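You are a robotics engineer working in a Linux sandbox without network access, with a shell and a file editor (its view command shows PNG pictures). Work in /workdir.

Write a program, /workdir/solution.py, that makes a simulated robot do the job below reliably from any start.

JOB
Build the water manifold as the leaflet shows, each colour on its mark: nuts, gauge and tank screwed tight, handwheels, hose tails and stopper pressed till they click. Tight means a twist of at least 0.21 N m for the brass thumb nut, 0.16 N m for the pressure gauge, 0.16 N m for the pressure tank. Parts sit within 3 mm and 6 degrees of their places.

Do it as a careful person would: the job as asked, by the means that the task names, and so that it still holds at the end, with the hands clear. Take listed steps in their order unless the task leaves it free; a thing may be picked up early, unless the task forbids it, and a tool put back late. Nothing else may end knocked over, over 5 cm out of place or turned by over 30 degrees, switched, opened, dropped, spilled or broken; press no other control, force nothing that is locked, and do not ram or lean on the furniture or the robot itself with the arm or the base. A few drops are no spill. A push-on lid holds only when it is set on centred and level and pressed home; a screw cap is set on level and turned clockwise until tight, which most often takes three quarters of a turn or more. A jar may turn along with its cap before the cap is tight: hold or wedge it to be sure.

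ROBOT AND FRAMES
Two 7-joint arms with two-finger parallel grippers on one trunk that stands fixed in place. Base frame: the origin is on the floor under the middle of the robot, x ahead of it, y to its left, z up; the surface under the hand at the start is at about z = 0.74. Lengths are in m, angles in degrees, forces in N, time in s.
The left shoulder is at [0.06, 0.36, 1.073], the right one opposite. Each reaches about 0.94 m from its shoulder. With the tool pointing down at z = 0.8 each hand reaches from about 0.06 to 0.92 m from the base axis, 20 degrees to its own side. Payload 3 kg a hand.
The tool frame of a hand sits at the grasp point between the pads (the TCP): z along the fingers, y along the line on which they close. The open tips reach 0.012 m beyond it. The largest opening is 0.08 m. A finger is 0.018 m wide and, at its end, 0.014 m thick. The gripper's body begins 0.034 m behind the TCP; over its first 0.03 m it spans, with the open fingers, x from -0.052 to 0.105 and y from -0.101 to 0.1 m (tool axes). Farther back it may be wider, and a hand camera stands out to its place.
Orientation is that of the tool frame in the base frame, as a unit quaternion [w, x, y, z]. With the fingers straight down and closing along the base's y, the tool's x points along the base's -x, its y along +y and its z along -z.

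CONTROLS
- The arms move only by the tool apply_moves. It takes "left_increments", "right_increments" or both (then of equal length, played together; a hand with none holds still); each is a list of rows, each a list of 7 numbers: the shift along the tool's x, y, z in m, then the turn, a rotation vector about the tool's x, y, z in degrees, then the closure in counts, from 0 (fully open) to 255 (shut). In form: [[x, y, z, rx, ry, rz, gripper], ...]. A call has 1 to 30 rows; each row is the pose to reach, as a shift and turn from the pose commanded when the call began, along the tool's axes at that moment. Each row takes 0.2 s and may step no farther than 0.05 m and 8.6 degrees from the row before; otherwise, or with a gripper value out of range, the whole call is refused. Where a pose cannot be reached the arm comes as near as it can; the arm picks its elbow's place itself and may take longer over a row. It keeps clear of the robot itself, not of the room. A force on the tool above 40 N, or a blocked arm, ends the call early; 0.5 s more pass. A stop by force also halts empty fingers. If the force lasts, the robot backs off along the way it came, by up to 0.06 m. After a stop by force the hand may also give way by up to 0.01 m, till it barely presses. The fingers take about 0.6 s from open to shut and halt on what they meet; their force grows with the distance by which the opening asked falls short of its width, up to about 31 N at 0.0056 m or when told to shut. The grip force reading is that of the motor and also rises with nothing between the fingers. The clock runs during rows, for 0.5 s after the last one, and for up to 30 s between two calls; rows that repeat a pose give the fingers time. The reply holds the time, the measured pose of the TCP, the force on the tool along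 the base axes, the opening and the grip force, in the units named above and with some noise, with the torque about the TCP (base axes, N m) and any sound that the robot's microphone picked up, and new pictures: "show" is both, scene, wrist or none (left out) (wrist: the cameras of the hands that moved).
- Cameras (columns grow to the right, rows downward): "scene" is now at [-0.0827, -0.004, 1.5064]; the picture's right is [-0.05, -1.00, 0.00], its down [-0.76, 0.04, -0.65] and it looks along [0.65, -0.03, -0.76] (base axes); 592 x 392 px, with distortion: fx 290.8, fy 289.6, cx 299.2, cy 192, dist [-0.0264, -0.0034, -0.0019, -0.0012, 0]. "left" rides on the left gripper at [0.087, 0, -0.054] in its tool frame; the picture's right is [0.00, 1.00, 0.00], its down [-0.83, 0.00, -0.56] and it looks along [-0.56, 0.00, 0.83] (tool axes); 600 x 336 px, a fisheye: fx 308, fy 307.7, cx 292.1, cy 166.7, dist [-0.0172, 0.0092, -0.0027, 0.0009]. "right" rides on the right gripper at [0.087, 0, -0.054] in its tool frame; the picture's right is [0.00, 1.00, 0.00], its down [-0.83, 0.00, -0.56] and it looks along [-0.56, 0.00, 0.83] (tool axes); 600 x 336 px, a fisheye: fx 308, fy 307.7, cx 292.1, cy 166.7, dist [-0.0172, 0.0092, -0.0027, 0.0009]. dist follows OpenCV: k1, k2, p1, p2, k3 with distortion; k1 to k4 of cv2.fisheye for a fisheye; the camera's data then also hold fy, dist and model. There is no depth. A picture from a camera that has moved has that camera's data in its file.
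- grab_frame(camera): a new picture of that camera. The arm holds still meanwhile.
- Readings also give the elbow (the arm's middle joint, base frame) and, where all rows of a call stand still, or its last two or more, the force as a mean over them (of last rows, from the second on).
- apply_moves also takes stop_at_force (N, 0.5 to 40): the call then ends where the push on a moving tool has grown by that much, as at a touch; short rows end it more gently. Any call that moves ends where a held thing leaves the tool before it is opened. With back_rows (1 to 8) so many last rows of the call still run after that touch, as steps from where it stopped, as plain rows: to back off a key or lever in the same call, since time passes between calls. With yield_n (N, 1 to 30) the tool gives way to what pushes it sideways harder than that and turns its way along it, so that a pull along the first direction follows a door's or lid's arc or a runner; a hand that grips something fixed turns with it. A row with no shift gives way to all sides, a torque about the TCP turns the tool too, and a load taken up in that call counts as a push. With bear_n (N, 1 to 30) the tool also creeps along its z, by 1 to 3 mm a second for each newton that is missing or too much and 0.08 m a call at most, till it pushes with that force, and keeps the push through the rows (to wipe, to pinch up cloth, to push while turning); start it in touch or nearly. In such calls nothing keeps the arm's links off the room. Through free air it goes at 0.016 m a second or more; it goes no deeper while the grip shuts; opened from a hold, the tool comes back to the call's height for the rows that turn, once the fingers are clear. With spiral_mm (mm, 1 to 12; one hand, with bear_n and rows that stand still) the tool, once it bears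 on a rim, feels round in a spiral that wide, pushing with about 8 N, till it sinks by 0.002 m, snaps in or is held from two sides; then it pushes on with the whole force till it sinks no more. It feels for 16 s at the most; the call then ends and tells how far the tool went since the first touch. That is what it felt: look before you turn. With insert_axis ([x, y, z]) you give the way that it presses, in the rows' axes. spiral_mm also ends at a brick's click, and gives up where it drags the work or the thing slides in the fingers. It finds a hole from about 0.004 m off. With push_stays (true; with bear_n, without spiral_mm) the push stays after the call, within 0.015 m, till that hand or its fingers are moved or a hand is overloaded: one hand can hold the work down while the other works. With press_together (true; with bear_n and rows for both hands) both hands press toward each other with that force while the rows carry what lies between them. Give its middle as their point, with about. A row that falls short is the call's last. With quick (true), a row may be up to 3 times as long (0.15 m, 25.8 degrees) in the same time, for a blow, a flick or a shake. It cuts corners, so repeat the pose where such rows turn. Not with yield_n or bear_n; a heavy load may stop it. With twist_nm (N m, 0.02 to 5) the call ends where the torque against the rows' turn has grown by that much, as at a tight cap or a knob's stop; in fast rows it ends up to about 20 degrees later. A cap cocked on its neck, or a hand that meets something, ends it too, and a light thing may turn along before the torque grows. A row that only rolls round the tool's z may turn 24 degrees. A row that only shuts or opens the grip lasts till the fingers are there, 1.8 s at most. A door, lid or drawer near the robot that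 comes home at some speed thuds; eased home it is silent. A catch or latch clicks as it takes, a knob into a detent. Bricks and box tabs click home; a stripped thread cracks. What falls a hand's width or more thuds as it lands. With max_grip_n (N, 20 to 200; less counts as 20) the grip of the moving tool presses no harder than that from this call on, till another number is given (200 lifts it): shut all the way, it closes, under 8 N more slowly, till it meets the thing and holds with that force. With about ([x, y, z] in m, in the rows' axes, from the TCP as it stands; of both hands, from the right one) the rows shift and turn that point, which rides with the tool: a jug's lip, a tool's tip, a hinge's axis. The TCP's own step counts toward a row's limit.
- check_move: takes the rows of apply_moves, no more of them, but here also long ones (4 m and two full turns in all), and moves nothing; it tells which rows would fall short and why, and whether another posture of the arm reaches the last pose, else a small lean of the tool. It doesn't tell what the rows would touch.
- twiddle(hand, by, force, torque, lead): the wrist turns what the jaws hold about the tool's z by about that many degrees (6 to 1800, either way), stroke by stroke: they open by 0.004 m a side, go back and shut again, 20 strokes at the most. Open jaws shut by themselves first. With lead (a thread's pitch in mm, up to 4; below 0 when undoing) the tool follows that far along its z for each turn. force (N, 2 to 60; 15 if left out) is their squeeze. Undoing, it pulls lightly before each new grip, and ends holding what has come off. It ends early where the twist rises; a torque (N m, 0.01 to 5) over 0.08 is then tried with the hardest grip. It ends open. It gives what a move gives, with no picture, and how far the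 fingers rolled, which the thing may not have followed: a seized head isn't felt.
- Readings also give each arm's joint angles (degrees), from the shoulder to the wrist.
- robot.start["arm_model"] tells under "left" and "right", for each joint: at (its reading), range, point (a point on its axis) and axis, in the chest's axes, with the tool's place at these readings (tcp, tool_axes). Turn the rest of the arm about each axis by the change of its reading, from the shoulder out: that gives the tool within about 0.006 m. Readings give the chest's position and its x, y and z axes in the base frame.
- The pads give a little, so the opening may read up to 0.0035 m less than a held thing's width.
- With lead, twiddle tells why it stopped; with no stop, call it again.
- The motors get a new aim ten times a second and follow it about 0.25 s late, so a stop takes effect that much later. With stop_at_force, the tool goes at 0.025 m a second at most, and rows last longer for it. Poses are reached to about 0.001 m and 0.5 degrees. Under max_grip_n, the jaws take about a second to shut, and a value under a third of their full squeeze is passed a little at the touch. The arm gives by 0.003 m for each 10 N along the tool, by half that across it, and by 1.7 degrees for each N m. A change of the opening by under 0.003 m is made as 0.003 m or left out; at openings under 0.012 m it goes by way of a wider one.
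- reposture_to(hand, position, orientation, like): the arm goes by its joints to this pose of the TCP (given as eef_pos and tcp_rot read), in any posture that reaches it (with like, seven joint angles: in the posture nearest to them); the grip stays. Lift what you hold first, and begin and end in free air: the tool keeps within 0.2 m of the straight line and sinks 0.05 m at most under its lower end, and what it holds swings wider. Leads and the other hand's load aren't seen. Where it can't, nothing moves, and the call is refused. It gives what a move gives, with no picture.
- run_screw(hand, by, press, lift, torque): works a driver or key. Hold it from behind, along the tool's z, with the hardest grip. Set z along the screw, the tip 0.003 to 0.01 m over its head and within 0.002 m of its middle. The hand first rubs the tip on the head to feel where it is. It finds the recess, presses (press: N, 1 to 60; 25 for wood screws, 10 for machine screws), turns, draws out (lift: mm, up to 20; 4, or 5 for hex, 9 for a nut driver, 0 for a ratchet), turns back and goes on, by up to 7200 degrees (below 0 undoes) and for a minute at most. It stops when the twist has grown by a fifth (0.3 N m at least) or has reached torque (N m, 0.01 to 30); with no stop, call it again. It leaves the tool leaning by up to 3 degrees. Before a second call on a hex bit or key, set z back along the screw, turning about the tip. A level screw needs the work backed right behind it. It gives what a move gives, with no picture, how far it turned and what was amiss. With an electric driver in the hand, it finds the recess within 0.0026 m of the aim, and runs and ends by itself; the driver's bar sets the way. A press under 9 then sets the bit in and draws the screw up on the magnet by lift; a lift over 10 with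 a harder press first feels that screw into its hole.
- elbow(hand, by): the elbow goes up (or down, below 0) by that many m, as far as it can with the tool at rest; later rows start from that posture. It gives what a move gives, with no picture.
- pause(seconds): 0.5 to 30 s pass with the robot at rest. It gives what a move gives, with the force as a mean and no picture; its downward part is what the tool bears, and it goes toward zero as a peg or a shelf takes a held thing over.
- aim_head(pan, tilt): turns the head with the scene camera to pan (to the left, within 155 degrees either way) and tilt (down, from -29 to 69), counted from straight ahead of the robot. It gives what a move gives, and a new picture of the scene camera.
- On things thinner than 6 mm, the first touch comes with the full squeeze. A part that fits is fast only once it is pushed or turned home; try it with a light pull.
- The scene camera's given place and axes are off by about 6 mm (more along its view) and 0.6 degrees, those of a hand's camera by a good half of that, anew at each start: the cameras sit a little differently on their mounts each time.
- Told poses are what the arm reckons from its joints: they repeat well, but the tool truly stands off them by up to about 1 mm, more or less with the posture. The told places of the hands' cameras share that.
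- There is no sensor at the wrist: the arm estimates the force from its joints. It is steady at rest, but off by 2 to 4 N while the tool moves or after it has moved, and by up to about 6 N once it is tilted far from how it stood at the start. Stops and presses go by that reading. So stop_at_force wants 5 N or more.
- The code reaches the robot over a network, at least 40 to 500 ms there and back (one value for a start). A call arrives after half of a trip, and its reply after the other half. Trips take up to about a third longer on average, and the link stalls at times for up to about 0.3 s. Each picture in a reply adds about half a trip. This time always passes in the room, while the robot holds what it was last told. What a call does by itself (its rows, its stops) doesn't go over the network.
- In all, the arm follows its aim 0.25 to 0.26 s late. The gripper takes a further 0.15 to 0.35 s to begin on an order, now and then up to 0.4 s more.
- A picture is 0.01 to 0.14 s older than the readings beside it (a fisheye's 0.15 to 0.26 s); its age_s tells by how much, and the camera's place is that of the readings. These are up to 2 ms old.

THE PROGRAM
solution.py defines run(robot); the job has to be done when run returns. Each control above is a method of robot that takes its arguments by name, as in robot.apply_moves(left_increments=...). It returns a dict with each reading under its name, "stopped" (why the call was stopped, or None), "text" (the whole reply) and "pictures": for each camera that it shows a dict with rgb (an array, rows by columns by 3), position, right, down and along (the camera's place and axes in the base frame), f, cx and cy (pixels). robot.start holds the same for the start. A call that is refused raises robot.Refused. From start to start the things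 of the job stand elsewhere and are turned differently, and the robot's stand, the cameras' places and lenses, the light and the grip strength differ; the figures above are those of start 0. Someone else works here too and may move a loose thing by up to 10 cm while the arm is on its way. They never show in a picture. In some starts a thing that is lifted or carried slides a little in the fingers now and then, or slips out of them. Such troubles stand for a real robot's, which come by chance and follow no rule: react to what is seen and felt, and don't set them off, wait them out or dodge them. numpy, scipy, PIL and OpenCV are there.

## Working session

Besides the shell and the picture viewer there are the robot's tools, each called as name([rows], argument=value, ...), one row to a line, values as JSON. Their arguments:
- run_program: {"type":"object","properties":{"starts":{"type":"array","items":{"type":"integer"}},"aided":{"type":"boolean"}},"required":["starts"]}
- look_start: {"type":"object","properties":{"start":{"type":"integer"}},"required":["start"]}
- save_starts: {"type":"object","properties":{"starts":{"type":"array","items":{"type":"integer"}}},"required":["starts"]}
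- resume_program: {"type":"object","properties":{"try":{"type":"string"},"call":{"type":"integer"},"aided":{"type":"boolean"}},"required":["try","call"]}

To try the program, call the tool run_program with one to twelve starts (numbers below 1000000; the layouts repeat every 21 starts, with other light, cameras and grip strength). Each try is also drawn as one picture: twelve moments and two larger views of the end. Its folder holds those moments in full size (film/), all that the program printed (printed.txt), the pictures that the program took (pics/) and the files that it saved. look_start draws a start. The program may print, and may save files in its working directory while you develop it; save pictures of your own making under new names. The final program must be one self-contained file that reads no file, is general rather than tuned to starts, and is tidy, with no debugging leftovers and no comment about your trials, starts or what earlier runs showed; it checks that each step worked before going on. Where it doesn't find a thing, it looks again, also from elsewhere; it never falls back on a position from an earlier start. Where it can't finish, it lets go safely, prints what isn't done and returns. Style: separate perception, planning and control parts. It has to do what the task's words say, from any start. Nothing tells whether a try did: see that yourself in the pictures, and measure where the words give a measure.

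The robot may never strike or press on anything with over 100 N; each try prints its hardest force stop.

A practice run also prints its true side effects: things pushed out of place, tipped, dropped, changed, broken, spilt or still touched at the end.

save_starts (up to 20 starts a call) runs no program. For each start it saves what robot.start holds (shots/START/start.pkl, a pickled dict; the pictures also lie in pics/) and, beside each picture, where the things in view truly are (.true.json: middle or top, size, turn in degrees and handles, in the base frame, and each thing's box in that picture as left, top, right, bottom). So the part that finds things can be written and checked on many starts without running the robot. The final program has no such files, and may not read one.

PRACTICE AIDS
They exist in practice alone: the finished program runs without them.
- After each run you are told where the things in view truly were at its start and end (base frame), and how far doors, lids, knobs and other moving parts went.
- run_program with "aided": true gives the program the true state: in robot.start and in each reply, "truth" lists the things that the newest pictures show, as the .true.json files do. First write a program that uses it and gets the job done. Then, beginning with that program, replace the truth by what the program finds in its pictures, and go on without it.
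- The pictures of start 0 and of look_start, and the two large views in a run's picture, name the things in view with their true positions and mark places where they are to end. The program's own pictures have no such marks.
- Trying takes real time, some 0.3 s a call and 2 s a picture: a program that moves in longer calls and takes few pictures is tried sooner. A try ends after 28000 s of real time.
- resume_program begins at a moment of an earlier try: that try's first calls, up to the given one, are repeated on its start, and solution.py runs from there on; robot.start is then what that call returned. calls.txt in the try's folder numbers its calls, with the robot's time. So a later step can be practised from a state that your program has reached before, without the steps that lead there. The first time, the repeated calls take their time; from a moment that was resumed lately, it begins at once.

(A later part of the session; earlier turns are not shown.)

```bash
cd /workdir; cat dev/src/00_head.py dev/src/10_geometry.py dev/src/20_shapes.py
```

```text
"""Builds the water manifold with two arms and their wrist cameras.

The file has five parts: geometry, the shapes of the kit, perception, planning and control.
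Lengths are in metres and angles in degrees unless a name says otherwise.
"""
import itertools
from dataclasses import dataclass, replace
from functools import cache, cached_property

import cv2
import numpy as np
from scipy.linalg import block_diag
from scipy.spatial.distance import cdist
from scipy.spatial.transform import Rotation
from scipy.special import expit

MM = 0.001
SIDES = ("left", "right")


# ======================================================================================
# Geometry
# ======================================================================================

AHEAD, LEFT, UP = np.eye(3)


def norm(vectors):
    return np.linalg.norm(vectors, axis=-1)


def unit(vectors):
    vectors = np.asarray(vectors, float)
    return vectors / (norm(vectors)[..., None] + 1e-12)


def wrap(degrees):
    return (degrees + 180) % 360 - 180


def angle_between(a, b):
    return np.degrees(np.arccos(np.clip(np.dot(unit(a), unit(b)), -1, 1)))


def heading(vector):
    return np.degrees(np.arctan2(vector[..., 1], vector[..., 0]))


def spun(rotation_vector):
    return Rotation.from_rotvec(rotation_vector).as_matrix()


def turn(axis, degrees):
    return spun(unit(axis) * np.radians(degrees))


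def swing(a, b):
    """The shortest rotation that takes direction a to direction b."""
    axis = np.cross(a, b)
    if norm(axis) < 1e-9:
        axis = np.cross(a, LEFT if abs(a[1]) < 0.9 else AHEAD)
    return turn(axis, angle_between(a, b))


def axes_from(z, y):
    """Axes with the given z, and a y as near to the given one as can be."""
    z = unit(z)
    x = unit(np.cross(y, z))
    return np.column_stack([x, np.cross(z, x), z])


def tool_axes(spin=0.0, pointing=-UP):
    """Axes of a tool that points down, is spun about the vertical and then swung to `pointing`."""
    return swing(-UP, pointing) @ turn(UP, spin) @ np.diag([-1.0, 1, -1])


def spin_of(axes):
    return heading(-swing(axes[:, 2], -UP) @ axes[:, 0])


class Pose:
    """A position p and axes R (as columns)."""

    def __init__(self, p=(0, 0, 0), R=np.eye(3)):
        self.p, self.R = np.array(p, float), np.array(R, float)
        self.x, self.y, self.z = self.R.T

    def __matmul__(self, other):
        return Pose(self.p + self.R @ other.p, self.R @ other.R)

    def inverse(self):
        return Pose(-self.p @ self.R, self.R.T)

    def apply(self, points):
        return np.asarray(points) @ self.R.T + self.p

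    def local(self, points):
        return (np.asarray(points) - self.p) @ self.R

    def shifted(self, vector):
        return Pose(self.p + vector, self.R)

    def turned(self, rotation, about=None):
        about = self.p if about is None else about
        return Pose(about + rotation @ (self.p - about), rotation @ self.R)

    def backed(self, distance):
        return self.shifted(-distance * self.z)

    def is_near(self, other, distance, degrees):
        return norm(self.p - other.p) < distance and np.trace(self.R.T @ other.R) > 1 + 2 * np.cos(np.radians(degrees))


def flat_pose(position, yaw):
    return Pose(position, turn(UP, yaw))


class Chain:
    """Kinematics of one arm, from the model that the robot gives."""

    MARGINS = np.radians([(5, -5), (5, -5), (5, -5), (23, 5), (12, -12), (6, -6), (16, -16)])

    def __init__(self, model, chest):
        self.rest = np.radians(model["at"])
        self.range = np.radians(model["range"])
        self.limits = self.range + self.MARGINS
        self.points = chest.apply(model["point"])
        self.axes = unit(np.array(model["axis"]) @ chest.R.T)
        self.tool = chest @ Pose(model["tcp"], np.transpose(model["tool_axes"]))
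        self.shoulder = self.points[0]

    def forward(self, joints):
        """Tool position, tool axes, joint axes and joint points for rows of joint angles (rad)."""
        R, t = np.tile(np.eye(3), (len(joints), 1, 1)), np.zeros((len(joints), 3))
        axes, points = [], []
        for axis, point, change in zip(self.axes, self.points, (joints - self.rest).T):
            axes.append(R @ axis)
            points.append(R @ point + t)
            Q = spun(axes[-1] * change[:, None])
            R, t = Q @ R, np.einsum("nij,nj->ni", Q, t - points[-1]) + points[-1]
        return R @ self.tool.p + t, R @ self.tool.R, np.stack(axes, 1), np.stack(points, 1)

    def solve(self, poses):
        """Elbow-up joint angles for each pose, and whether they lie safely within the limits."""
        goal_p, goal_R = np.array([pose.p for pose in poses]), np.array([pose.R for pose in poses])
        joints, free = np.tile(self.rest, (len(poses), 1)), [0, 1, 3, 4, 5]
        joints[:, 2] = 0
        joints[:, 0] = self.axes[0, 2] * np.radians(heading(goal_p - 0.2 * goal_R[..., 2] - self.shoulder))
        for _ in range(14):
            p, R, axes, points = self.forward(joints)
            miss = np.hstack([goal_p - p, 0.2 * (goal_R[..., 2] - R[..., 2])])
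            J = np.concatenate([np.cross(axes, p[:, None] - points), 0.2 * np.cross(axes, R[:, None, :, 2])], 2)[:, free]
            step = np.linalg.solve(J @ J.transpose(0, 2, 1) + 2e-4 * np.eye(5), J @ miss[..., None])[..., 0]
            joints[:, free] += step / np.maximum(1, 2 * np.abs(step).max(1, keepdims=True))
        roll = np.arctan2((np.cross(R[..., 0], goal_R[..., 0]) * axes[:, 6]).sum(1), (R[..., 0] * goal_R[..., 0]).sum(1))
        middle = self.limits[6].mean()
        joints[:, 6] = middle + np.radians(wrap(np.degrees(joints[:, 6] + roll - middle)))
        inside = (joints > self.limits[:, 0]) & (joints < self.limits[:, 1])
        return joints, inside.all(1) & (norm(miss) < 3 * MM)

    def track(self, joints, poses):
        """The joint angles along the poses as the arm takes them, which is with the least motion of its joints."""
        path = []
        for pose in poses:
            for _ in range(3):
                p, R, axes, points = (value[0] for value in self.forward(joints[None]))
                J = np.hstack([np.cross(axes, p - points), axes]).T
                miss = np.r_[pose.p - p, Rotation.from_matrix(pose.R @ R.T).as_rotvec()]
                joints = joints + J.T @ np.linalg.solve(J @ J.T + 1e-5 * np.eye(6), miss)
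            path.append(joints)

    def spin_change(self, joints, start, goal):
        """The tool's spin from its present pose to a goal, the way round that the wrist's range allows."""
        senses = np.array([self.axes[0, 2], -np.sign(self.axes[6] @ self.tool.z)])
        rough = np.degrees(senses @ (self.solve([goal])[0][0] - joints)[[0, 6]] + self.axes[0, 2] * -joints[2])
        return rough + wrap(spin_of(goal.R) - spin_of(start.R) - rough)

    def roll_range(self, joints):
        """How far the wrist can still roll the tool about its z: backwards (negative) and forwards."""
        return np.sort(np.degrees(self.limits[6] - joints[6]) * np.sign(self.axes[6] @ self.tool.z))

    def deflection(self, joints, offsets):
        """How far small offsets of the joints carry the tool from its told pose."""
        _, _, axes, points = self.forward(joints[None])
        return Pose(offsets @ np.cross(points[0], axes[0]), spun(offsets @ axes[0]))


# ======================================================================================
# Shapes of the kit, the bench and the hand (tables in mm)
# ======================================================================================

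RED, BLUE, BRASS, BLACK, PALE, GREY, WOOD, BENCH, HOLE = range(9)


@dataclass
class Solid:
    """A convex piece of one colour: the points that span it, and points all over its surface."""
    colour: int
    corners: np.ndarray
    skin: np.ndarray

    @cached_property
    def bounds(self):
        return self.corners.min(0), self.corners.max(0)


def circle(radius, height, count):
    angles = np.arange(count) * 2 * np.pi / count
    return np.column_stack([radius * np.cos(angles), radius * np.sin(angles), np.full(count, height)])


def lathe(colour, *profile, at=(0, 0)):
    """A turned piece from (height, radius) pairs."""
    edge = np.array([(profile[0][0], 0), *profile, (profile[-1][0], 0)], float)
    stations = np.vstack([np.linspace(a, b, int(norm(b - a) / 4) + 1, endpoint=False) for a, b in zip(edge, edge[1:])])
    skin = np.vstack([circle(radius, height, int(1.6 * radius) + 1) for height, radius in stations])
    corners = np.vstack([circle(radius, height, 32) for height, radius in profile])
    return Solid(colour, (corners + [*at, 0]) * MM, (skin + [*at, 0]) * MM)


def cuboid(colour, *spans, spacing=5):
    grid = np.array(list(itertools.product(*(np.linspace(a, b, int((b - a) / spacing) + 2) for a, b in spans))))
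    outside = ((grid == grid.min(0)) | (grid == grid.max(0))).any(1)
    return Solid(colour, np.array(list(itertools.product(*spans))) * MM, grid[outside] * MM)


@dataclass(eq=False)
class Kind:
    """One sort of part. Its z runs along its axis, from the foot that goes on or into the block."""
    name: str
    solids: list
    count: int = 1
    rests: tuple = (0,)        # the tilts at which it rests on a level top
    leans: tuple = ()          # tilts at which it may lean on something
    grips: tuple = ()          # (height of the TCP, width, angles between the hand and the axis)
    flat_ends: bool = False    # whether the fingers can take it by its ends
    touch: float = 0.0         # height of its foot over the block where it can first meet something
    lodged: float = 0.0        # height of its foot from which on it stays by itself
    entered: float = 0.0       # height of its foot once it is on or in, before it is pressed or screwed
    seated: float = 0.0        # height of its foot in the end
    clicks: bool = False
    turns: float = 0.0
    torque: float = 0.0

    @cached_property
    def skin(self):
        return np.vstack([solid.skin for solid in self.solids])

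    @cached_property
    def length(self):
        return self.skin[:, 2].max()

    @cached_property
    def middle(self):
        return (self.skin.min(0) + self.skin.max(0)) / 2

    @cached_property
    def radius(self):
        return norm(self.skin - self.middle).max()

    @cached_property
    def colours(self):
        return sorted({solid.colour for solid in self.solids})

    @property
    def is_tippy(self):
        """Whether it has to be screwed in some way before it stands firm."""
        return self.turns > 0 and self.entered < 0

    @property
    def pitch(self):
        return (self.entered - self.seated) / self.turns

    @cached_property
    def installed(self):
        """What shows of it above the block."""
        solids = [solid for solid in self.solids if solid.bounds[1][2] > 1 * MM - self.seated]
        return replace(self, solids=solids)


@dataclass(eq=False)
class Body:
    kind: Kind
    pose: Pose
    views: tuple = ()          # the views that show it in this pose
    doubtful: bool = False     # whether they could as well show something else

    @property
    def centre(self):
        return self.pose.apply(self.kind.middle)

    @property
    def tilt(self):
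        return angle_between(self.pose.z, UP)

    @cached_property
    def skin(self):
        return self.pose.apply(self.kind.skin)


ALONG, ACROSS, REVERSED = (0, 25, 45), (90, 70, 110, 130), (180, 155)


def cartridge(name, colour):
    return Kind(f"{name} cartridge", [
        lathe(BRASS, (0, 10.5), (0.8, 11.3), (24, 11.3)), lathe(colour, (24, 14.9), (31.5, 14.9)),
        lathe(BRASS, (31.5, 5.7), (51, 5.7)), lathe(BRASS, (51, 4), (60.5, 4))],
        count=2, rests=(0, 81), leans=(60, 100), grips=((45, 11.4, ALONG), (12, 22.6, ACROSS)), flat_ends=True,
        lodged=-10 * MM, entered=-24 * MM, seated=-24 * MM)


def hose_tail(name, colour, count):
    return Kind(f"{name} hose tail", [
        lathe(colour, (0, 4.5), (1.5, 5.8), (24.3, 5.8)), lathe(colour, (24.3, 10.2), (37.8, 10.2)),
        lathe(colour, (37.8, 4.7), (62, 4.7)), *(lathe(colour, (foot, 5.9), (foot + 7, 4.8)) for foot in (41, 48, 55))],
        count=count, rests=(0, 90, 180), leans=(70, 110), flat_ends=True,
        grips=((55, 11.5, ALONG), (12, 11.6, ACROSS + REVERSED), (24, 20.4, ACROSS), (29, 20.4, ACROSS), (34, 20.4, ACROSS)),
        lodged=-8 * MM, entered=-22.7 * MM, seated=-24 * MM, clicks=True)


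def handwheel(name, colour):
    return Kind(f"{name} handwheel", [
        lathe(colour, (0, 15), (3, 16.4), (12, 16.4), (14.5, 14.9)), lathe(PALE, (14.5, 6.55), (15, 6.55))],
        count=2, rests=(0, 180), leans=(35, 90, 145), grips=((13, 33.4, ALONG), (7, 33.4, (135,)), (1.5, 33.4, REVERSED)),
        touch=37 * MM, lodged=33.2 * MM, entered=29.3 * MM, seated=28 * MM, clicks=True)


THREAD = lathe(BRASS, (0, 4.7), (1, 5.7), (12, 5.7))
CARTRIDGES = {RED: cartridge("red", RED), BLUE: cartridge("blue", BLUE)}
HANDWHEELS = {RED: handwheel("red", RED), BLUE: handwheel("blue", BLUE)}
STOPPER = Kind("blanking stopper", [lathe(BLACK, (0, 4.3), (2, 5.8), (24.3, 5.8)), lathe(BLACK, (24.3, 10.3), (37.7, 10.3))],
               rests=(0, 79, 180), leans=(100,), flat_ends=True,
               grips=((38, 20.6, ALONG), (11, 11.6, ACROSS + REVERSED), (31, 20.6, ACROSS)),
               lodged=-8 * MM, entered=-22.7 * MM, seated=-24 * MM, clicks=True)
TAILS = {RED: hose_tail("red", RED, 1), BLUE: hose_tail("blue", BLUE, 2), BLACK: STOPPER}
NUT = Kind("thumb nut", [lathe(BLACK, (0, 3), (0.1, 3)), lathe(BRASS, (0.1, 7), (6.2, 7)),
                         lathe(BRASS, (6.2, 14.85), (15.3, 14.85)), lathe(BLACK, (15.3, 3), (15.4, 3))],
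           count=2, rests=(0, 180), leans=(35, 90, 145), grips=((15, 28.6, ALONG), (9, 28.6, (135,)), (2, 28.6, REVERSED)),
           touch=30 * MM, lodged=24 * MM, entered=19.3 * MM, seated=13 * MM, turns=6.0, torque=0.21)
GAUGE = Kind("pressure gauge", [THREAD, lathe(BRASS, (12, 8.4), (31.4, 8.4)), lathe(BLACK, (31.4, 20.6), (49.5, 20.6)),
                                lathe(PALE, (49.5, 19.2), (50, 19.2))],
             rests=(0, 65, 90, 180), flat_ends=True,
             grips=((47, 41.2, ALONG), (19, 16.8, ACROSS), (15, 16.8, ACROSS + REVERSED)),
             lodged=-3.8 * MM, entered=-7.5 * MM, seated=-12 * MM, turns=3.0, torque=0.16)
TANK = Kind("pressure tank", [
    THREAD, lathe(BRASS, (12, 9), (32, 9)), lathe(BLACK, (101, 3.8), (111.6, 3.8)),
    lathe(BRASS, (32, 11), (36, 19), (40, 23.6), (44, 25.1), (89, 25.1), (93, 23.6), (97, 19), (101, 11))],
    rests=(0, 90), leans=(75,), grips=((85, 50.2, ALONG), (55, 50.2, ACROSS)),
    lodged=-3.8 * MM, entered=-7.5 * MM, seated=-12 * MM, turns=3.0, torque=0.16)
ROUND_PARTS = [*CARTRIDGES.values(), *TAILS.values(), *HANDWHEELS.values(), NUT, GAUGE, TANK]

PORT_XS, END_X, VALVE_ROW, TAIL_ROW = (-78, -26, 26, 78), 134, -30, 30
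VALVE_MARKS, TAIL_MARKS = (BLUE, BLUE, RED, RED), (BLUE, BLUE, RED, BLACK)
PLATE = Kind("keeper plate", [cuboid(GREY, (-149, 149), (-16, 16), (0, 5)),
                              *(lathe(HOLE, (5, 8), (5.1, 8), at=(x, 0)) for x in PORT_XS),
                              *(lathe(HOLE, (5, 4), (5.1, 4), at=(x, 0)) for x in (-END_X, END_X))],
             touch=37 * MM, lodged=12 * MM, entered=8 * MM, seated=8 * MM)


def mark(colour, radius, x, y):
    return lathe(colour, (0, radius), (0.1, radius), at=(x, y))


# The block's origin lies on its top, amid the coloured marks.
MARKS = Kind("marks", [*(mark(colour, 17.5, x, VALVE_ROW) for x, colour in zip(PORT_XS, VALVE_MARKS)),
                       *(mark(colour, 13, x, TAIL_ROW) for x, colour in zip(PORT_XS, TAIL_MARKS)),
                       *(mark(BRASS, 10.4, x, TAIL_ROW) for x in (-END_X, END_X))])
BLOCK = Kind("block", [
    cuboid(WOOD, (-173, 173), (-72, 68), (-50, -38)), cuboid(PALE, (-158, 158), (-60, 56), (-38, 0)),
    cuboid(BLUE, (-184, -158), (-7, 7), (-27, -13)), cuboid(RED, (158, 184), (-7, 7), (-27, -13)), *MARKS.solids,
    *(lathe(BRASS, (0, 7), (8, 7), at=(x, VALVE_ROW)) for x in (-END_X, END_X)),
    *(lathe(GREY, (8, 3), (30, 3), at=(x, VALVE_ROW)) for x in (-END_X, END_X))])
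BLOCK_HEIGHT, BOARD_HEIGHT, BENCH_HEIGHT = 50 * MM, 9 * MM, 0.74

# The board's origin lies amid its top; it carries ring holders and two cradles for the plate.
BOARD = Kind("board", [cuboid(WOOD, (-420, 420), (-165, 165), (-0.1, 0), spacing=1000)])
BOARD_RIM = Kind("rim", [*(cuboid(WOOD, (-420, 420), (y, y), (-9, 0)) for y in (-165, 165)),
                         *(cuboid(WOOD, (x, x), (-165, 165), (-9, 0)) for x in (-420, 420))])
HOLDERS = Kind("holders", [
    *(lathe(WOOD, (0, radius), (height, radius), at=(side * x, y)) for side in (-1, 1) for x, y, radius, height in (
        (250, -125, 12, 12), (325, -125, 12, 12), (250, 20, 17.5, 8), (325, 20, 17.5, 8), (270, 115, 18, 12))),
    *(cuboid(WOOD, (x - 5, x + 5), (-137, -93), (0, 10)) for x in (-104, 104))])

# The leaflet's origin lies amid its lower edge, with y up the sheet.
LEAFLET = Kind("leaflet", [cuboid(GREY, (-210, 210), (0, 300), (-1, 0))])
LEAFLET_SLOPE = 62


@dataclass(eq=False)
class Slot:
    """The place of a part on the block."""
    kind: Kind
    x: float
    y: float

    def pose(self, block, height):
        return block @ Pose([self.x * MM, self.y * MM, height])

    def __str__(self):
        return f"{self.kind.name} at {self.x:+} mm along the block"


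# The parts in the order that the leaflet gives.
SLOTS = [*(Slot(CARTRIDGES[colour], x, VALVE_ROW) for x, colour in zip(PORT_XS, VALVE_MARKS)),
         Slot(PLATE, 0, VALVE_ROW), Slot(NUT, -END_X, VALVE_ROW), Slot(NUT, END_X, VALVE_ROW),
         *(Slot(TAILS[colour], x, TAIL_ROW) for x, colour in zip(PORT_XS, TAIL_MARKS)),
         *(Slot(HANDWHEELS[colour], x, VALVE_ROW) for x, colour in zip(PORT_XS, VALVE_MARKS)),
         Slot(GAUGE, -END_X, TAIL_ROW), Slot(TANK, END_X, TAIL_ROW)]


def hand_boxes(gap):
    """The hand as boxes in the tool frame: the fingers, then palm, housing, camera, stalk and wrist."""
    h = gap / 2 / MM
    finger = [((-9, 9), (h, h + 14), (-34, 12)), ((-10, 10), (h, h + 19), (-34, -6)), ((-11, 11), (h, h + 26), (-34, -16))]
    mirrored = [(x, (-y[1], -y[0]), z) for x, y, z in finger]
    body = [((-18, 18), (-101, 101), (-60, -34)), ((-23, 23), (-102, 102), (-100, -60)), ((-27, 27), (-70, 70), (-100, -40)),
            ((-53, -25), (-20, 20), (-82, -38)), ((70, 118), (-20, 20), (-85, -41)), ((25, 75), (-12, 12), (-100, -60)),
            ((-60, 60), (-60, 60), (-290, -100))]
    return np.array(finger + mirrored + body) * MM


FINGER_BOXES, FINGER_REACH, WIDEST_OPENING = 6, 12 * MM, 80 * MM

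# The edges of a pad that the hand's camera sees, as pairs of ends; y counts from the pad's face.
PAD_EDGES = np.array([((8.13, 4, 10.14), (8.13, 8.5, 10.14)), ((8.13, 10.07, 7.1), (8.13, 10.07, -2.7)),
                      ((5.1, 8.37, -5.75), (-5.1, 8.37, -5.75)), ((-8.13, 8.5, -5.75), (-8.13, 4, -5.75))]) * MM


def box_corners(boxes):
    return boxes[:, [0, 1, 2], np.array(list(itertools.product((0, 1), repeat=3)))]
```

```bash
cd /workdir; cat dev/src/30_views.py
```

```text
# ======================================================================================
# Perception: pictures, colours and the fitting of shapes
# ======================================================================================

USUAL_WHITE = np.array([200.0, 190, 175])


def sample(image, pixels):
    """The image at (column, row) positions, given in an array of rows and columns; zero outside it."""
    return cv2.remap(image, pixels.astype(np.float32), None, cv2.INTER_LINEAR)


def fill(canvas, pixels, value):
    hull = cv2.convexHull(np.clip(pixels * 16, -1e6, 1e6).astype(np.int32))
    cv2.fillConvexPoly(canvas, hull, value, shift=4)


def chroma(rgb):
    """Redness and yellowness, which hardly change with light and shade."""
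    return -np.diff(np.log(rgb + 4.0), axis=-1)


def haze(image):
    small = cv2.resize(image, None, fx=1 / 8, fy=1 / 8, interpolation=cv2.INTER_AREA)
    return cv2.resize(cv2.GaussianBlur(small, (0, 0), 3), image.shape[::-1])


def colour_odds(rgb, white):
    """For each colour, from -1 (surely not) to 1 (surely), given how the camera shows the block's top."""
    smooth = cv2.GaussianBlur(rgb, (0, 0), 0.6)
    redness, yellowness = np.moveaxis(chroma(smooth) - chroma(white), -1, 0).astype(np.float32)
    light = smooth[..., 0] / np.float32(white[0])
    red = expit((redness - 0.48 - 0.2 * np.maximum(yellowness - 0.2, 0)) / 0.04)
    blue = expit((-0.27 - yellowness - 0.5 * redness) / 0.04)
    brass = expit((yellowness - 0.7) / 0.05) * (1 - red)
    grey = expit((0.2 - yellowness - 0.5 * redness) / 0.03) * (1 - blue)
    brown = np.clip(1 - red - blue - brass - grey, 1e-4, 1)
    ground = haze(brown * light) / haze(brown)
    dark = expit((np.minimum(0.45, 0.8 * ground) - light) / 0.03)
    sooty = expit((0.5 - light / ground) / 0.04) * expit((0.36 - redness) / 0.03)
    black = np.maximum(grey * dark + brown * sooty, expit((0.36 - light / ground) / 0.03) * brass)
    black *= 1 - cv2.dilate(blue, np.ones((5, 5)))
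    bright = expit((light / ground - 1.03) / 0.03)
    brass = np.maximum(brass, bright * expit((yellowness - 0.26 - 2.8 * redness) / 0.04) * expit((yellowness - 0.1) / 0.03))
    brass = np.maximum(brass, bright * cv2.morphologyEx(brass, cv2.MORPH_CLOSE, np.ones((9, 9))))
    fringe = cv2.dilate(brass * (1 - black), np.ones((5, 5))) * cv2.dilate(np.maximum(grey * (1 - dark), blue), np.ones((5, 5)))
    brass = np.maximum(brass, fringe * brown)
    wood = expit((0.14 + 1.3 * redness - yellowness) / 0.025)
    chances = [red, blue, brass, black, grey * (1 - dark), grey, brown * wood, brown * (1 - wood), 1 - grey]
    return 2 * np.stack(chances, -1) - 1


class View:
    """A picture of a wrist camera, with the state of its arm."""

    def __init__(self, picture, side, joints, tool, gap):
        self.rgb, self.side, self.joints, self.told_tool, self.gap = picture["rgb"], side, joints, tool, gap
        self.focal, self.middle = np.array([picture["f"], picture["fy"]]), np.array([picture["cx"], picture["cy"]])
        self.distortion = np.r_[picture["dist"][::-1], 1]
        self.told = Pose(picture["position"], axes_from(picture["along"], picture["down"]))
        self.pose, self.tool, self.white = self.told, tool, USUAL_WHITE

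    def calibrate(self, calibration):
        deflection = calibration.deflection(self.joints)
        self.pose, self.tool = deflection @ self.told @ calibration.mount, deflection @ self.told_tool @ calibration.fingers
        if self.white is not calibration.white:
            self.white = calibration.white
            self.__dict__.pop("odds", None)
        return self

    def project(self, points):
        local = self.pose.local(points)
        off_axis = norm(local[..., :2])[..., None] + 1e-12
        angle = np.minimum(np.arctan2(off_axis, local[..., 2:]), 1.6)
        return self.middle + self.focal * angle * np.polyval(self.distortion, angle ** 2) * local[..., :2] / off_axis

    @cached_property
    def open(self):
        """1 where the picture shows the scene, 0 at its rim and on the fingers."""
        rows, columns = np.indices(self.rgb.shape[:2])
        mask = (np.hypot(columns - self.middle[0], rows - self.middle[1]) < 1.02 * self.focal[0]).astype(np.uint8)
        for corners in box_corners(hand_boxes(self.gap)[:FINGER_BOXES]):
            fill(mask, self.project(self.tool.apply(corners)), 0)
        return cv2.erode(mask, np.ones((7, 7), np.uint8), borderValue=0).astype(np.float32)

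    @cached_property
    def odds(self):
        return colour_odds(self.shades, self.white) * self.open[..., None]

    @cached_property
    def shades(self):
        return self.rgb.astype(np.float32)

    def shows(self, points):
        return sample(self.open, self.project(np.reshape(points, (1, -1, 3))))[0] > 0.5

    def steepness(self, point):
        return angle_between(self.pose.p - point, UP)


class Lens:
    """An ideal camera at `eye` that is aimed at `target`; its picture is in metres at the target."""

    def __init__(self, eye, target):
        self.eye, self.distance = eye, norm(target - eye)
        self.pose = Pose(eye, swing(UP, target - eye))

    def project(self, points):
        local = self.pose.local(points)
        return self.distance * local[..., :2] / np.maximum(local[..., 2:], 0.05 * self.distance)

    def back_to_front(self, body):
        eye = body.pose.local(self.eye)
        level = [abs(np.clip(eye[2], solid.bounds[0][2], solid.bounds[1][2]) - eye[2]) for solid in body.kind.solids]
        return [body.kind.solids[i] for i in np.argsort(level, kind="stable")[::-1]]

    def neighbours(self, bodies, radius):
        """The solids of other bodies near the target in the picture, each with its body and its picture."""
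        for body in bodies:
            depth = self.pose.local(body.centre)[2]
            if depth > 2 * body.kind.radius and norm(self.project(body.centre)) > radius + 2 * body.kind.radius * self.distance / depth:
                continue
            for solid in body.kind.solids:
                points = body.pose.apply(solid.corners if len(solid.corners) > 8 or depth > 2 * body.kind.radius else solid.skin)
                points = points[unit(points - self.eye) @ self.pose.z > 0.2]
                if len(points) > 2:
                    yield body, solid, self.project(points)

    def may_hide(self, body, solid, points):
        """Whether the solid lies nearer to the eye than each of the points."""
        eye, points = body.pose.local(self.eye), body.pose.local(points)
        nearest = np.clip(points, *solid.bounds)
        return ((points - nearest) * (eye - nearest)).sum(-1) < 0


def hull_of(flat):
    """Indices of the convex hull of flat points, and the outward normal of the edge after each."""
    ring = cv2.convexHull((flat / MM).astype(np.float32), returnPoints=False)[:, 0]
    edges = unit(flat[np.roll(ring, -1)] - flat[ring])
    return ring, edges[:, ::-1] * [1, -1]


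def outside_by(flat, points):
    """How far each point lies outside the convex hull of the flat points (negative inside)."""
    ring, normals = hull_of(flat)
    return (points @ normals.T - (flat[ring] * normals).sum(1)).max(1)


def outline(body, eye, others=(), spacing=1.5 * MM):
    """Points on the body's visible colour borders, their tangents, the colour within and the body's own colour beyond, or -1."""
    lens = Lens(eye, body.centre)
    spacing = max(spacing, body.kind.radius / 60)
    solids = lens.back_to_front(body)
    corners = [body.pose.apply(solid.corners) for solid in solids]
    flats = [lens.project(points) for points in corners]
    found = []
    for i, solid in enumerate(solids):
        ring, normals = hull_of(flats[i])
        start, step = corners[i][ring], corners[i][np.roll(ring, -1)] - corners[i][ring]
        lengths = norm(step) * norm(np.cross(unit(step), unit(start - eye))) + 1e-9
        along = np.arange(spacing / 2, lengths.sum(), spacing)
        edge = np.searchsorted(np.cumsum(lengths), along)
        points = start[edge] + step[edge] * (1 - (np.cumsum(lengths)[edge] - along) / lengths[edge])[:, None]
        flat, beyond = lens.project(points), np.full(len(points), -1)
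        for behind, solid_behind in zip(flats[:i], solids):
            beyond[outside_by(behind, flat + 0.5 * MM * normals[edge]) < 0] = solid_behind.colour
        keep = beyond != solid.colour
        for screen in flats[i + 1:]:
            keep &= outside_by(screen, flat) > 0.5 * MM
        found.append((points[keep], unit(step[edge])[keep], np.full(keep.sum(), solid.colour), beyond[keep]))
    columns = [np.concatenate(column) for column in zip(*found)]
    points, _, within, beyond = columns
    flat, keep = lens.project(points), np.ones(len(points), bool)
    for other, solid, screen in lens.neighbours(others, body.kind.radius):
        lost = lens.may_hide(other, solid, points) | (within == solid.colour) & (beyond < 0)   # behind it, or before its like
        if lost.any():
            keep &= ~lost | (outside_by(screen, flat) > 0.5 * MM)
    return [column[keep] for column in columns]


@dataclass
class Borders:
    """How far a view shows a border off each point of an outline (in pixels), and how sure that is.

    `slopes` tells how each point moves towards its border as the body shifts and turns about its centre.
    """
    slopes: np.ndarray
    offsets: np.ndarray
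    weights: np.ndarray

    @staticmethod
    def joined(many):
        return Borders(*(np.concatenate(column) for column in zip(*((b.slopes, b.offsets, b.weights) for b in many))))

    def step(self, scale, stiffness, moved):
        """The change that best meets the borders, against a spring that is already stretched by `moved`."""
        step, spring = np.zeros(len(moved)), stiffness.T @ stiffness
        for _ in range(5):
            trust = self.weights / (1 + ((self.offsets - self.slopes @ step) / scale) ** 2)
            step = np.linalg.solve(self.slopes.T @ (trust[:, None] * self.slopes) + spring,
                                   self.slopes.T @ (trust * self.offsets) - spring @ moved)
        return step

    def judge(self, body, step):
        tolerance = 0.75 + 0.4 * MM * norm(self.slopes[:, :3])
        misses = np.where(self.weights > 0.3, np.minimum(np.abs(self.offsets - self.slopes @ step) / tolerance, 1), 1)
        met = int((misses < 1).sum())
        return Fit(body, met / max(len(misses), 1), met, misses.mean() if met else 1.0)


class Scan:
    """Lines across an outline in a view; they reach so many pixels to each side, from within to without."""

    SPAN = 6   # half pixels on either side of a step that are compared

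    def __init__(self, view, points, tangents, reach):
        pixels = view.project(points)
        normals = unit(view.project(points + 0.1 * MM * tangents) - pixels)[:, ::-1] * [1, -1]
        steps = np.arange(-2 * reach - self.SPAN, 2 * reach + self.SPAN + 1) / 2
        self.lines, self.index = pixels[:, None] + steps[:, None] * normals[:, None], np.arange(self.SPAN, len(steps) - self.SPAN)
        self.steps, self.each = steps[self.index], np.arange(len(points))
        moves = [view.project(points + 0.1 * MM * direction) - pixels for direction in np.eye(3)]
        self.slopes = (np.stack(moves, 1) * normals[:, None]).sum(2) / (0.1 * MM)

    def fall(self, profiles, span=SPAN):
        """By how much the profiles along the lines fall at each step."""
        return sum(profiles[:, self.index - k] - profiles[:, self.index + k] for k in range(1, span + 1)) / span

    def peaks(self, merit):
        """The best step of each line, its offset in pixels, and whether the merit truly peaks there."""
        best = np.clip(merit.argmax(1), 1, len(self.index) - 2)
        before, peak, after = (merit[self.each, best + k] for k in (-1, 0, 1))
        offsets = self.steps[best] + 0.25 * np.clip((after - before) / np.maximum(2 * peak - before - after, 1e-6), -1, 1)
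        return best, offsets, peak >= np.maximum(before, after)


def find_borders(view, body, reach, others=()):
    """Looks up to `reach` pixels to each side of the outline: by colour, and over a short reach by sharpness."""
    points, tangents, within, beyond = outline(body, view.pose.p, others)
    if not len(points):
        return Borders(np.zeros((0, 6)), np.zeros(0), np.zeros(0))
    scan = Scan(view, points, tangents, reach)
    shades, odds = sample(view.shades, scan.lines), sample(view.odds, scan.lines)
    contrast = np.maximum(scan.fall(odds[scan.each, :, within]), -scan.fall(odds[scan.each, :, beyond]) * (beyond[:, None] >= 0)) / 2
    if body.kind is PLATE:   # it may lie over things of its own grey
        contrast = np.maximum(contrast, np.minimum(2 * np.abs(scan.fall(np.log(shades.mean(2) + 20))), 0.5))
    merit = contrast * (1 - 0.3 * (scan.steps / reach) ** 2) if reach > 2 else norm(scan.fall(shades, 2))
    best, offsets, peaked = scan.peaks(merit)
    weights = np.clip(2.5 * contrast[scan.each, best] - 0.25, 0, 1) * peaked
    shown = sample(view.open, scan.lines[:, [scan.SPAN - 2, scan.lines.shape[1] // 2, 1 - scan.SPAN]]).min(1) > 0.9
    return Borders(np.hstack([scan.slopes, np.cross(points - body.centre, scan.slopes)])[shown], offsets[shown], weights[shown])


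@dataclass
class Fit:
    body: Body
    agreement: float   # the share of the outline that lies on a border in the pictures
    support: int       # the number of outline points that do
    error: float       # how far the outline lies off them, from 0 to 1


SWELL = 0.4   # pixels by which glare and blur may widen a whole outline
FREE = (0.02, 0.02, 0.02, 30, 30, 30)
FLAT = (0.05, 0.05, 1e-5, 0.005, 0.005, 30)
RESTING = (0.02, 0.02, 0.1 * MM, 0.005, 0.005, 20)
AT_HEIGHT = (0.02, 0.02, 0.1 * MM, 5, 5, 20)
UNROLLED = (0.02, 0.02, 0.02, 0.005, 30, 30)
TOUCH_UP = (2 * MM, 2 * MM, 0.1 * MM, 0.2, 0.2, 2)
NUDGED = (3 * MM, 3 * MM, 0.5 * MM, 0.005, 0.005, 0.5)
IN_HAND = (0.7 * MM, 2 * MM, 0.7 * MM, 0.5, 1, 0.5)
SLID_IN_HAND = (2 * MM, 2 * MM, 4 * MM, 3, 5, 2)
IN_SLOT = (0.2 * MM, 0.2 * MM, 5 * MM, 0.1, 0.1, 0.1)


def springs(leeway):
    return 1 / np.r_[leeway[:3], np.radians(leeway[3:])]


def fit_pose(body, views, reaches=(6, 4, 3, 2, 2), leeway=FREE, axes=np.eye(3), others=()):
    """Moves the body until its outline meets the views; `leeway` limits shifts and turns along `axes`."""
    stiffness = block_diag(springs(leeway)[:, None] * np.kron(np.eye(2), axes.T), 1 / SWELL)
    start, moved = body, np.zeros(6)
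    for reach in reaches:
        borders = Borders.joined([find_borders(view, body, reach, others) for view in views])
        borders.slopes = np.column_stack([borders.slopes, np.ones(len(borders.slopes))])
        step = borders.step(0.4 * reach, stiffness, np.r_[moved, 0])
        moved += step[:6]
        body = Body(body.kind, start.pose.turned(spun(moved[3:]), start.centre).shifted(moved[:3]), tuple(views))
    return borders.judge(body, step)


class Chip:
    """An undistorted cut-out of a view round a point, without what other bodies hide or account for."""

    def __init__(self, view, centre, radius, others, cell=1.5 * MM, hiding=True):
        self.lens, self.cell, self.half = Lens(view.pose.p, centre), cell, int(radius / cell)
        span = np.arange(-self.half, self.half + 1) * cell
        self.points = self.lens.pose.apply(np.stack([*np.meshgrid(span, span), np.full((len(span),) * 2, self.lens.distance)], -1))
        self.odds = np.ascontiguousarray(np.moveaxis(sample(view.odds, view.project(self.points)), -1, 0))
        masks = np.zeros((len(self.odds) + 1, *self.odds.shape[1:]), np.uint8)
        for body, solid, flat in self.lens.neighbours(others, 1.5 * radius):
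            accounted = range(HOLE) if body.kind is LEAFLET else {solid.colour, BLACK, PALE, GREY}
            for channel in [-1] if hiding and self.lens.may_hide(body, solid, centre) else accounted:
                fill(masks[channel], self.half + flat / cell, 1)
        masks = np.array([cv2.dilate(mask, np.ones((3, 3), np.uint8)) for mask in masks]) > 0
        self.odds[masks[-1] | masks[:-1] & (self.odds > 0)] = 0

    def project(self, points):
        return self.half + self.lens.project(points) / self.cell

    def paint(self, body):
        """The body's colours in this picture, without their blurred borders."""
        canvas = np.full(self.odds.shape[1:], 255, np.uint8)
        for solid in self.lens.back_to_front(body):
            fill(canvas, self.project(body.pose.apply(solid.corners)), solid.colour)
        cross = cv2.getStructuringElement(cv2.MORPH_CROSS, (3, 3))
        canvas[cv2.morphologyEx(canvas, cv2.MORPH_GRADIENT, cross) > 0] = 255
        return canvas

    def evidence(self, body):
        """The colour odds summed over the body's picture, the area of it that shows and its whole area, in square mm."""
        canvas = self.paint(body)
        rows, columns = np.nonzero(canvas != 255)
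        odds = self.odds[canvas[rows, columns], rows, columns]
        return (self.cell / MM) ** 2 * np.array([odds.sum(), np.count_nonzero(odds), len(odds)])

    def evidence_when_shifted(self, body, shifts):
        """The same sum, with the body shifted in the picture by each of `shifts`."""
        canvas = self.paint(body)
        left, top, width, height = cv2.boundingRect((canvas != 255).astype(np.uint8))
        cut = canvas[top:top + height, left:left + width]
        response = sum(cv2.matchTemplate(self.odds[colour], (cut == colour).astype(np.float32), cv2.TM_CCORR)
                       for colour in body.kind.colours)
        return (self.cell / MM) ** 2 * sample(response, shifts + [left, top])

    def blobs(self):
        """The area, colour and middle of each patch in a part's colour."""
        for colour in (RED, BLUE, BRASS, BLACK, PALE):
            mask = cv2.morphologyEx((self.odds[colour] > 0.3).astype(np.uint8), cv2.MORPH_OPEN, np.ones((3, 3), np.uint8))
            _, labels, stats, _ = cv2.connectedComponentsWithStats(mask)
            for label, area in enumerate(stats[1:, 4] * (self.cell / MM) ** 2, 1):
                yield area, colour, self.points[labels == label].mean(0)


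class FloorPlan:
    """The colour odds on a level plane, from the views that look most steeply on each spot."""

    def __init__(self, views, height, middle, half_size, cell=3 * MM):
        self.cell = cell
        self.corner = np.r_[np.subtract(middle[:2], half_size), height]
        rows, columns = np.indices((2 * np.array(half_size)[::-1] / cell).astype(int))
        self.points = self.corner + np.stack([columns, rows, 0 * rows], -1) * cell
        total, weight = 0, 1e-9
        for view in views:
            pixels = view.project(self.points)
            steep = (unit(view.pose.p - self.points)[..., 2:] ** 10).astype(np.float32)
            total = total + steep * sample(view.odds, pixels)
            weight = weight + steep * sample(view.open, pixels)[..., None]
        self.odds = (total / weight).astype(np.float32)

    def match(self, patches, yaws):
        """Where a flat pattern of (colour, weight, corners) fits best: its pose, and its mean odds."""
        best = (-np.inf, None)
        for yaw in yaws:
            turned = [(corners @ turn(UP, yaw).T)[:, :2] / self.cell for _, _, corners in patches]
            low, high = np.floor(np.vstack(turned).min(0)), np.ceil(np.vstack(turned).max(0))
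            templates = {colour: np.zeros((high - low + 1).astype(int)[::-1], np.float32) for colour, _, _ in patches}
            for (colour, weight, _), flat in zip(patches, turned):
                fill(templates[colour], flat - low, weight)
            response = sum(cv2.matchTemplate(np.ascontiguousarray(self.odds[..., colour]), template, cv2.TM_CCORR)
                           for colour, template in templates.items())
            _, peak, _, place = cv2.minMaxLoc(response / sum(np.abs(t).sum() for t in templates.values()))
            if peak > best[0]:
                best = (peak, flat_pose(self.corner + np.r_[place - low, 0] * self.cell, yaw))
        return best[1], best[0]
```

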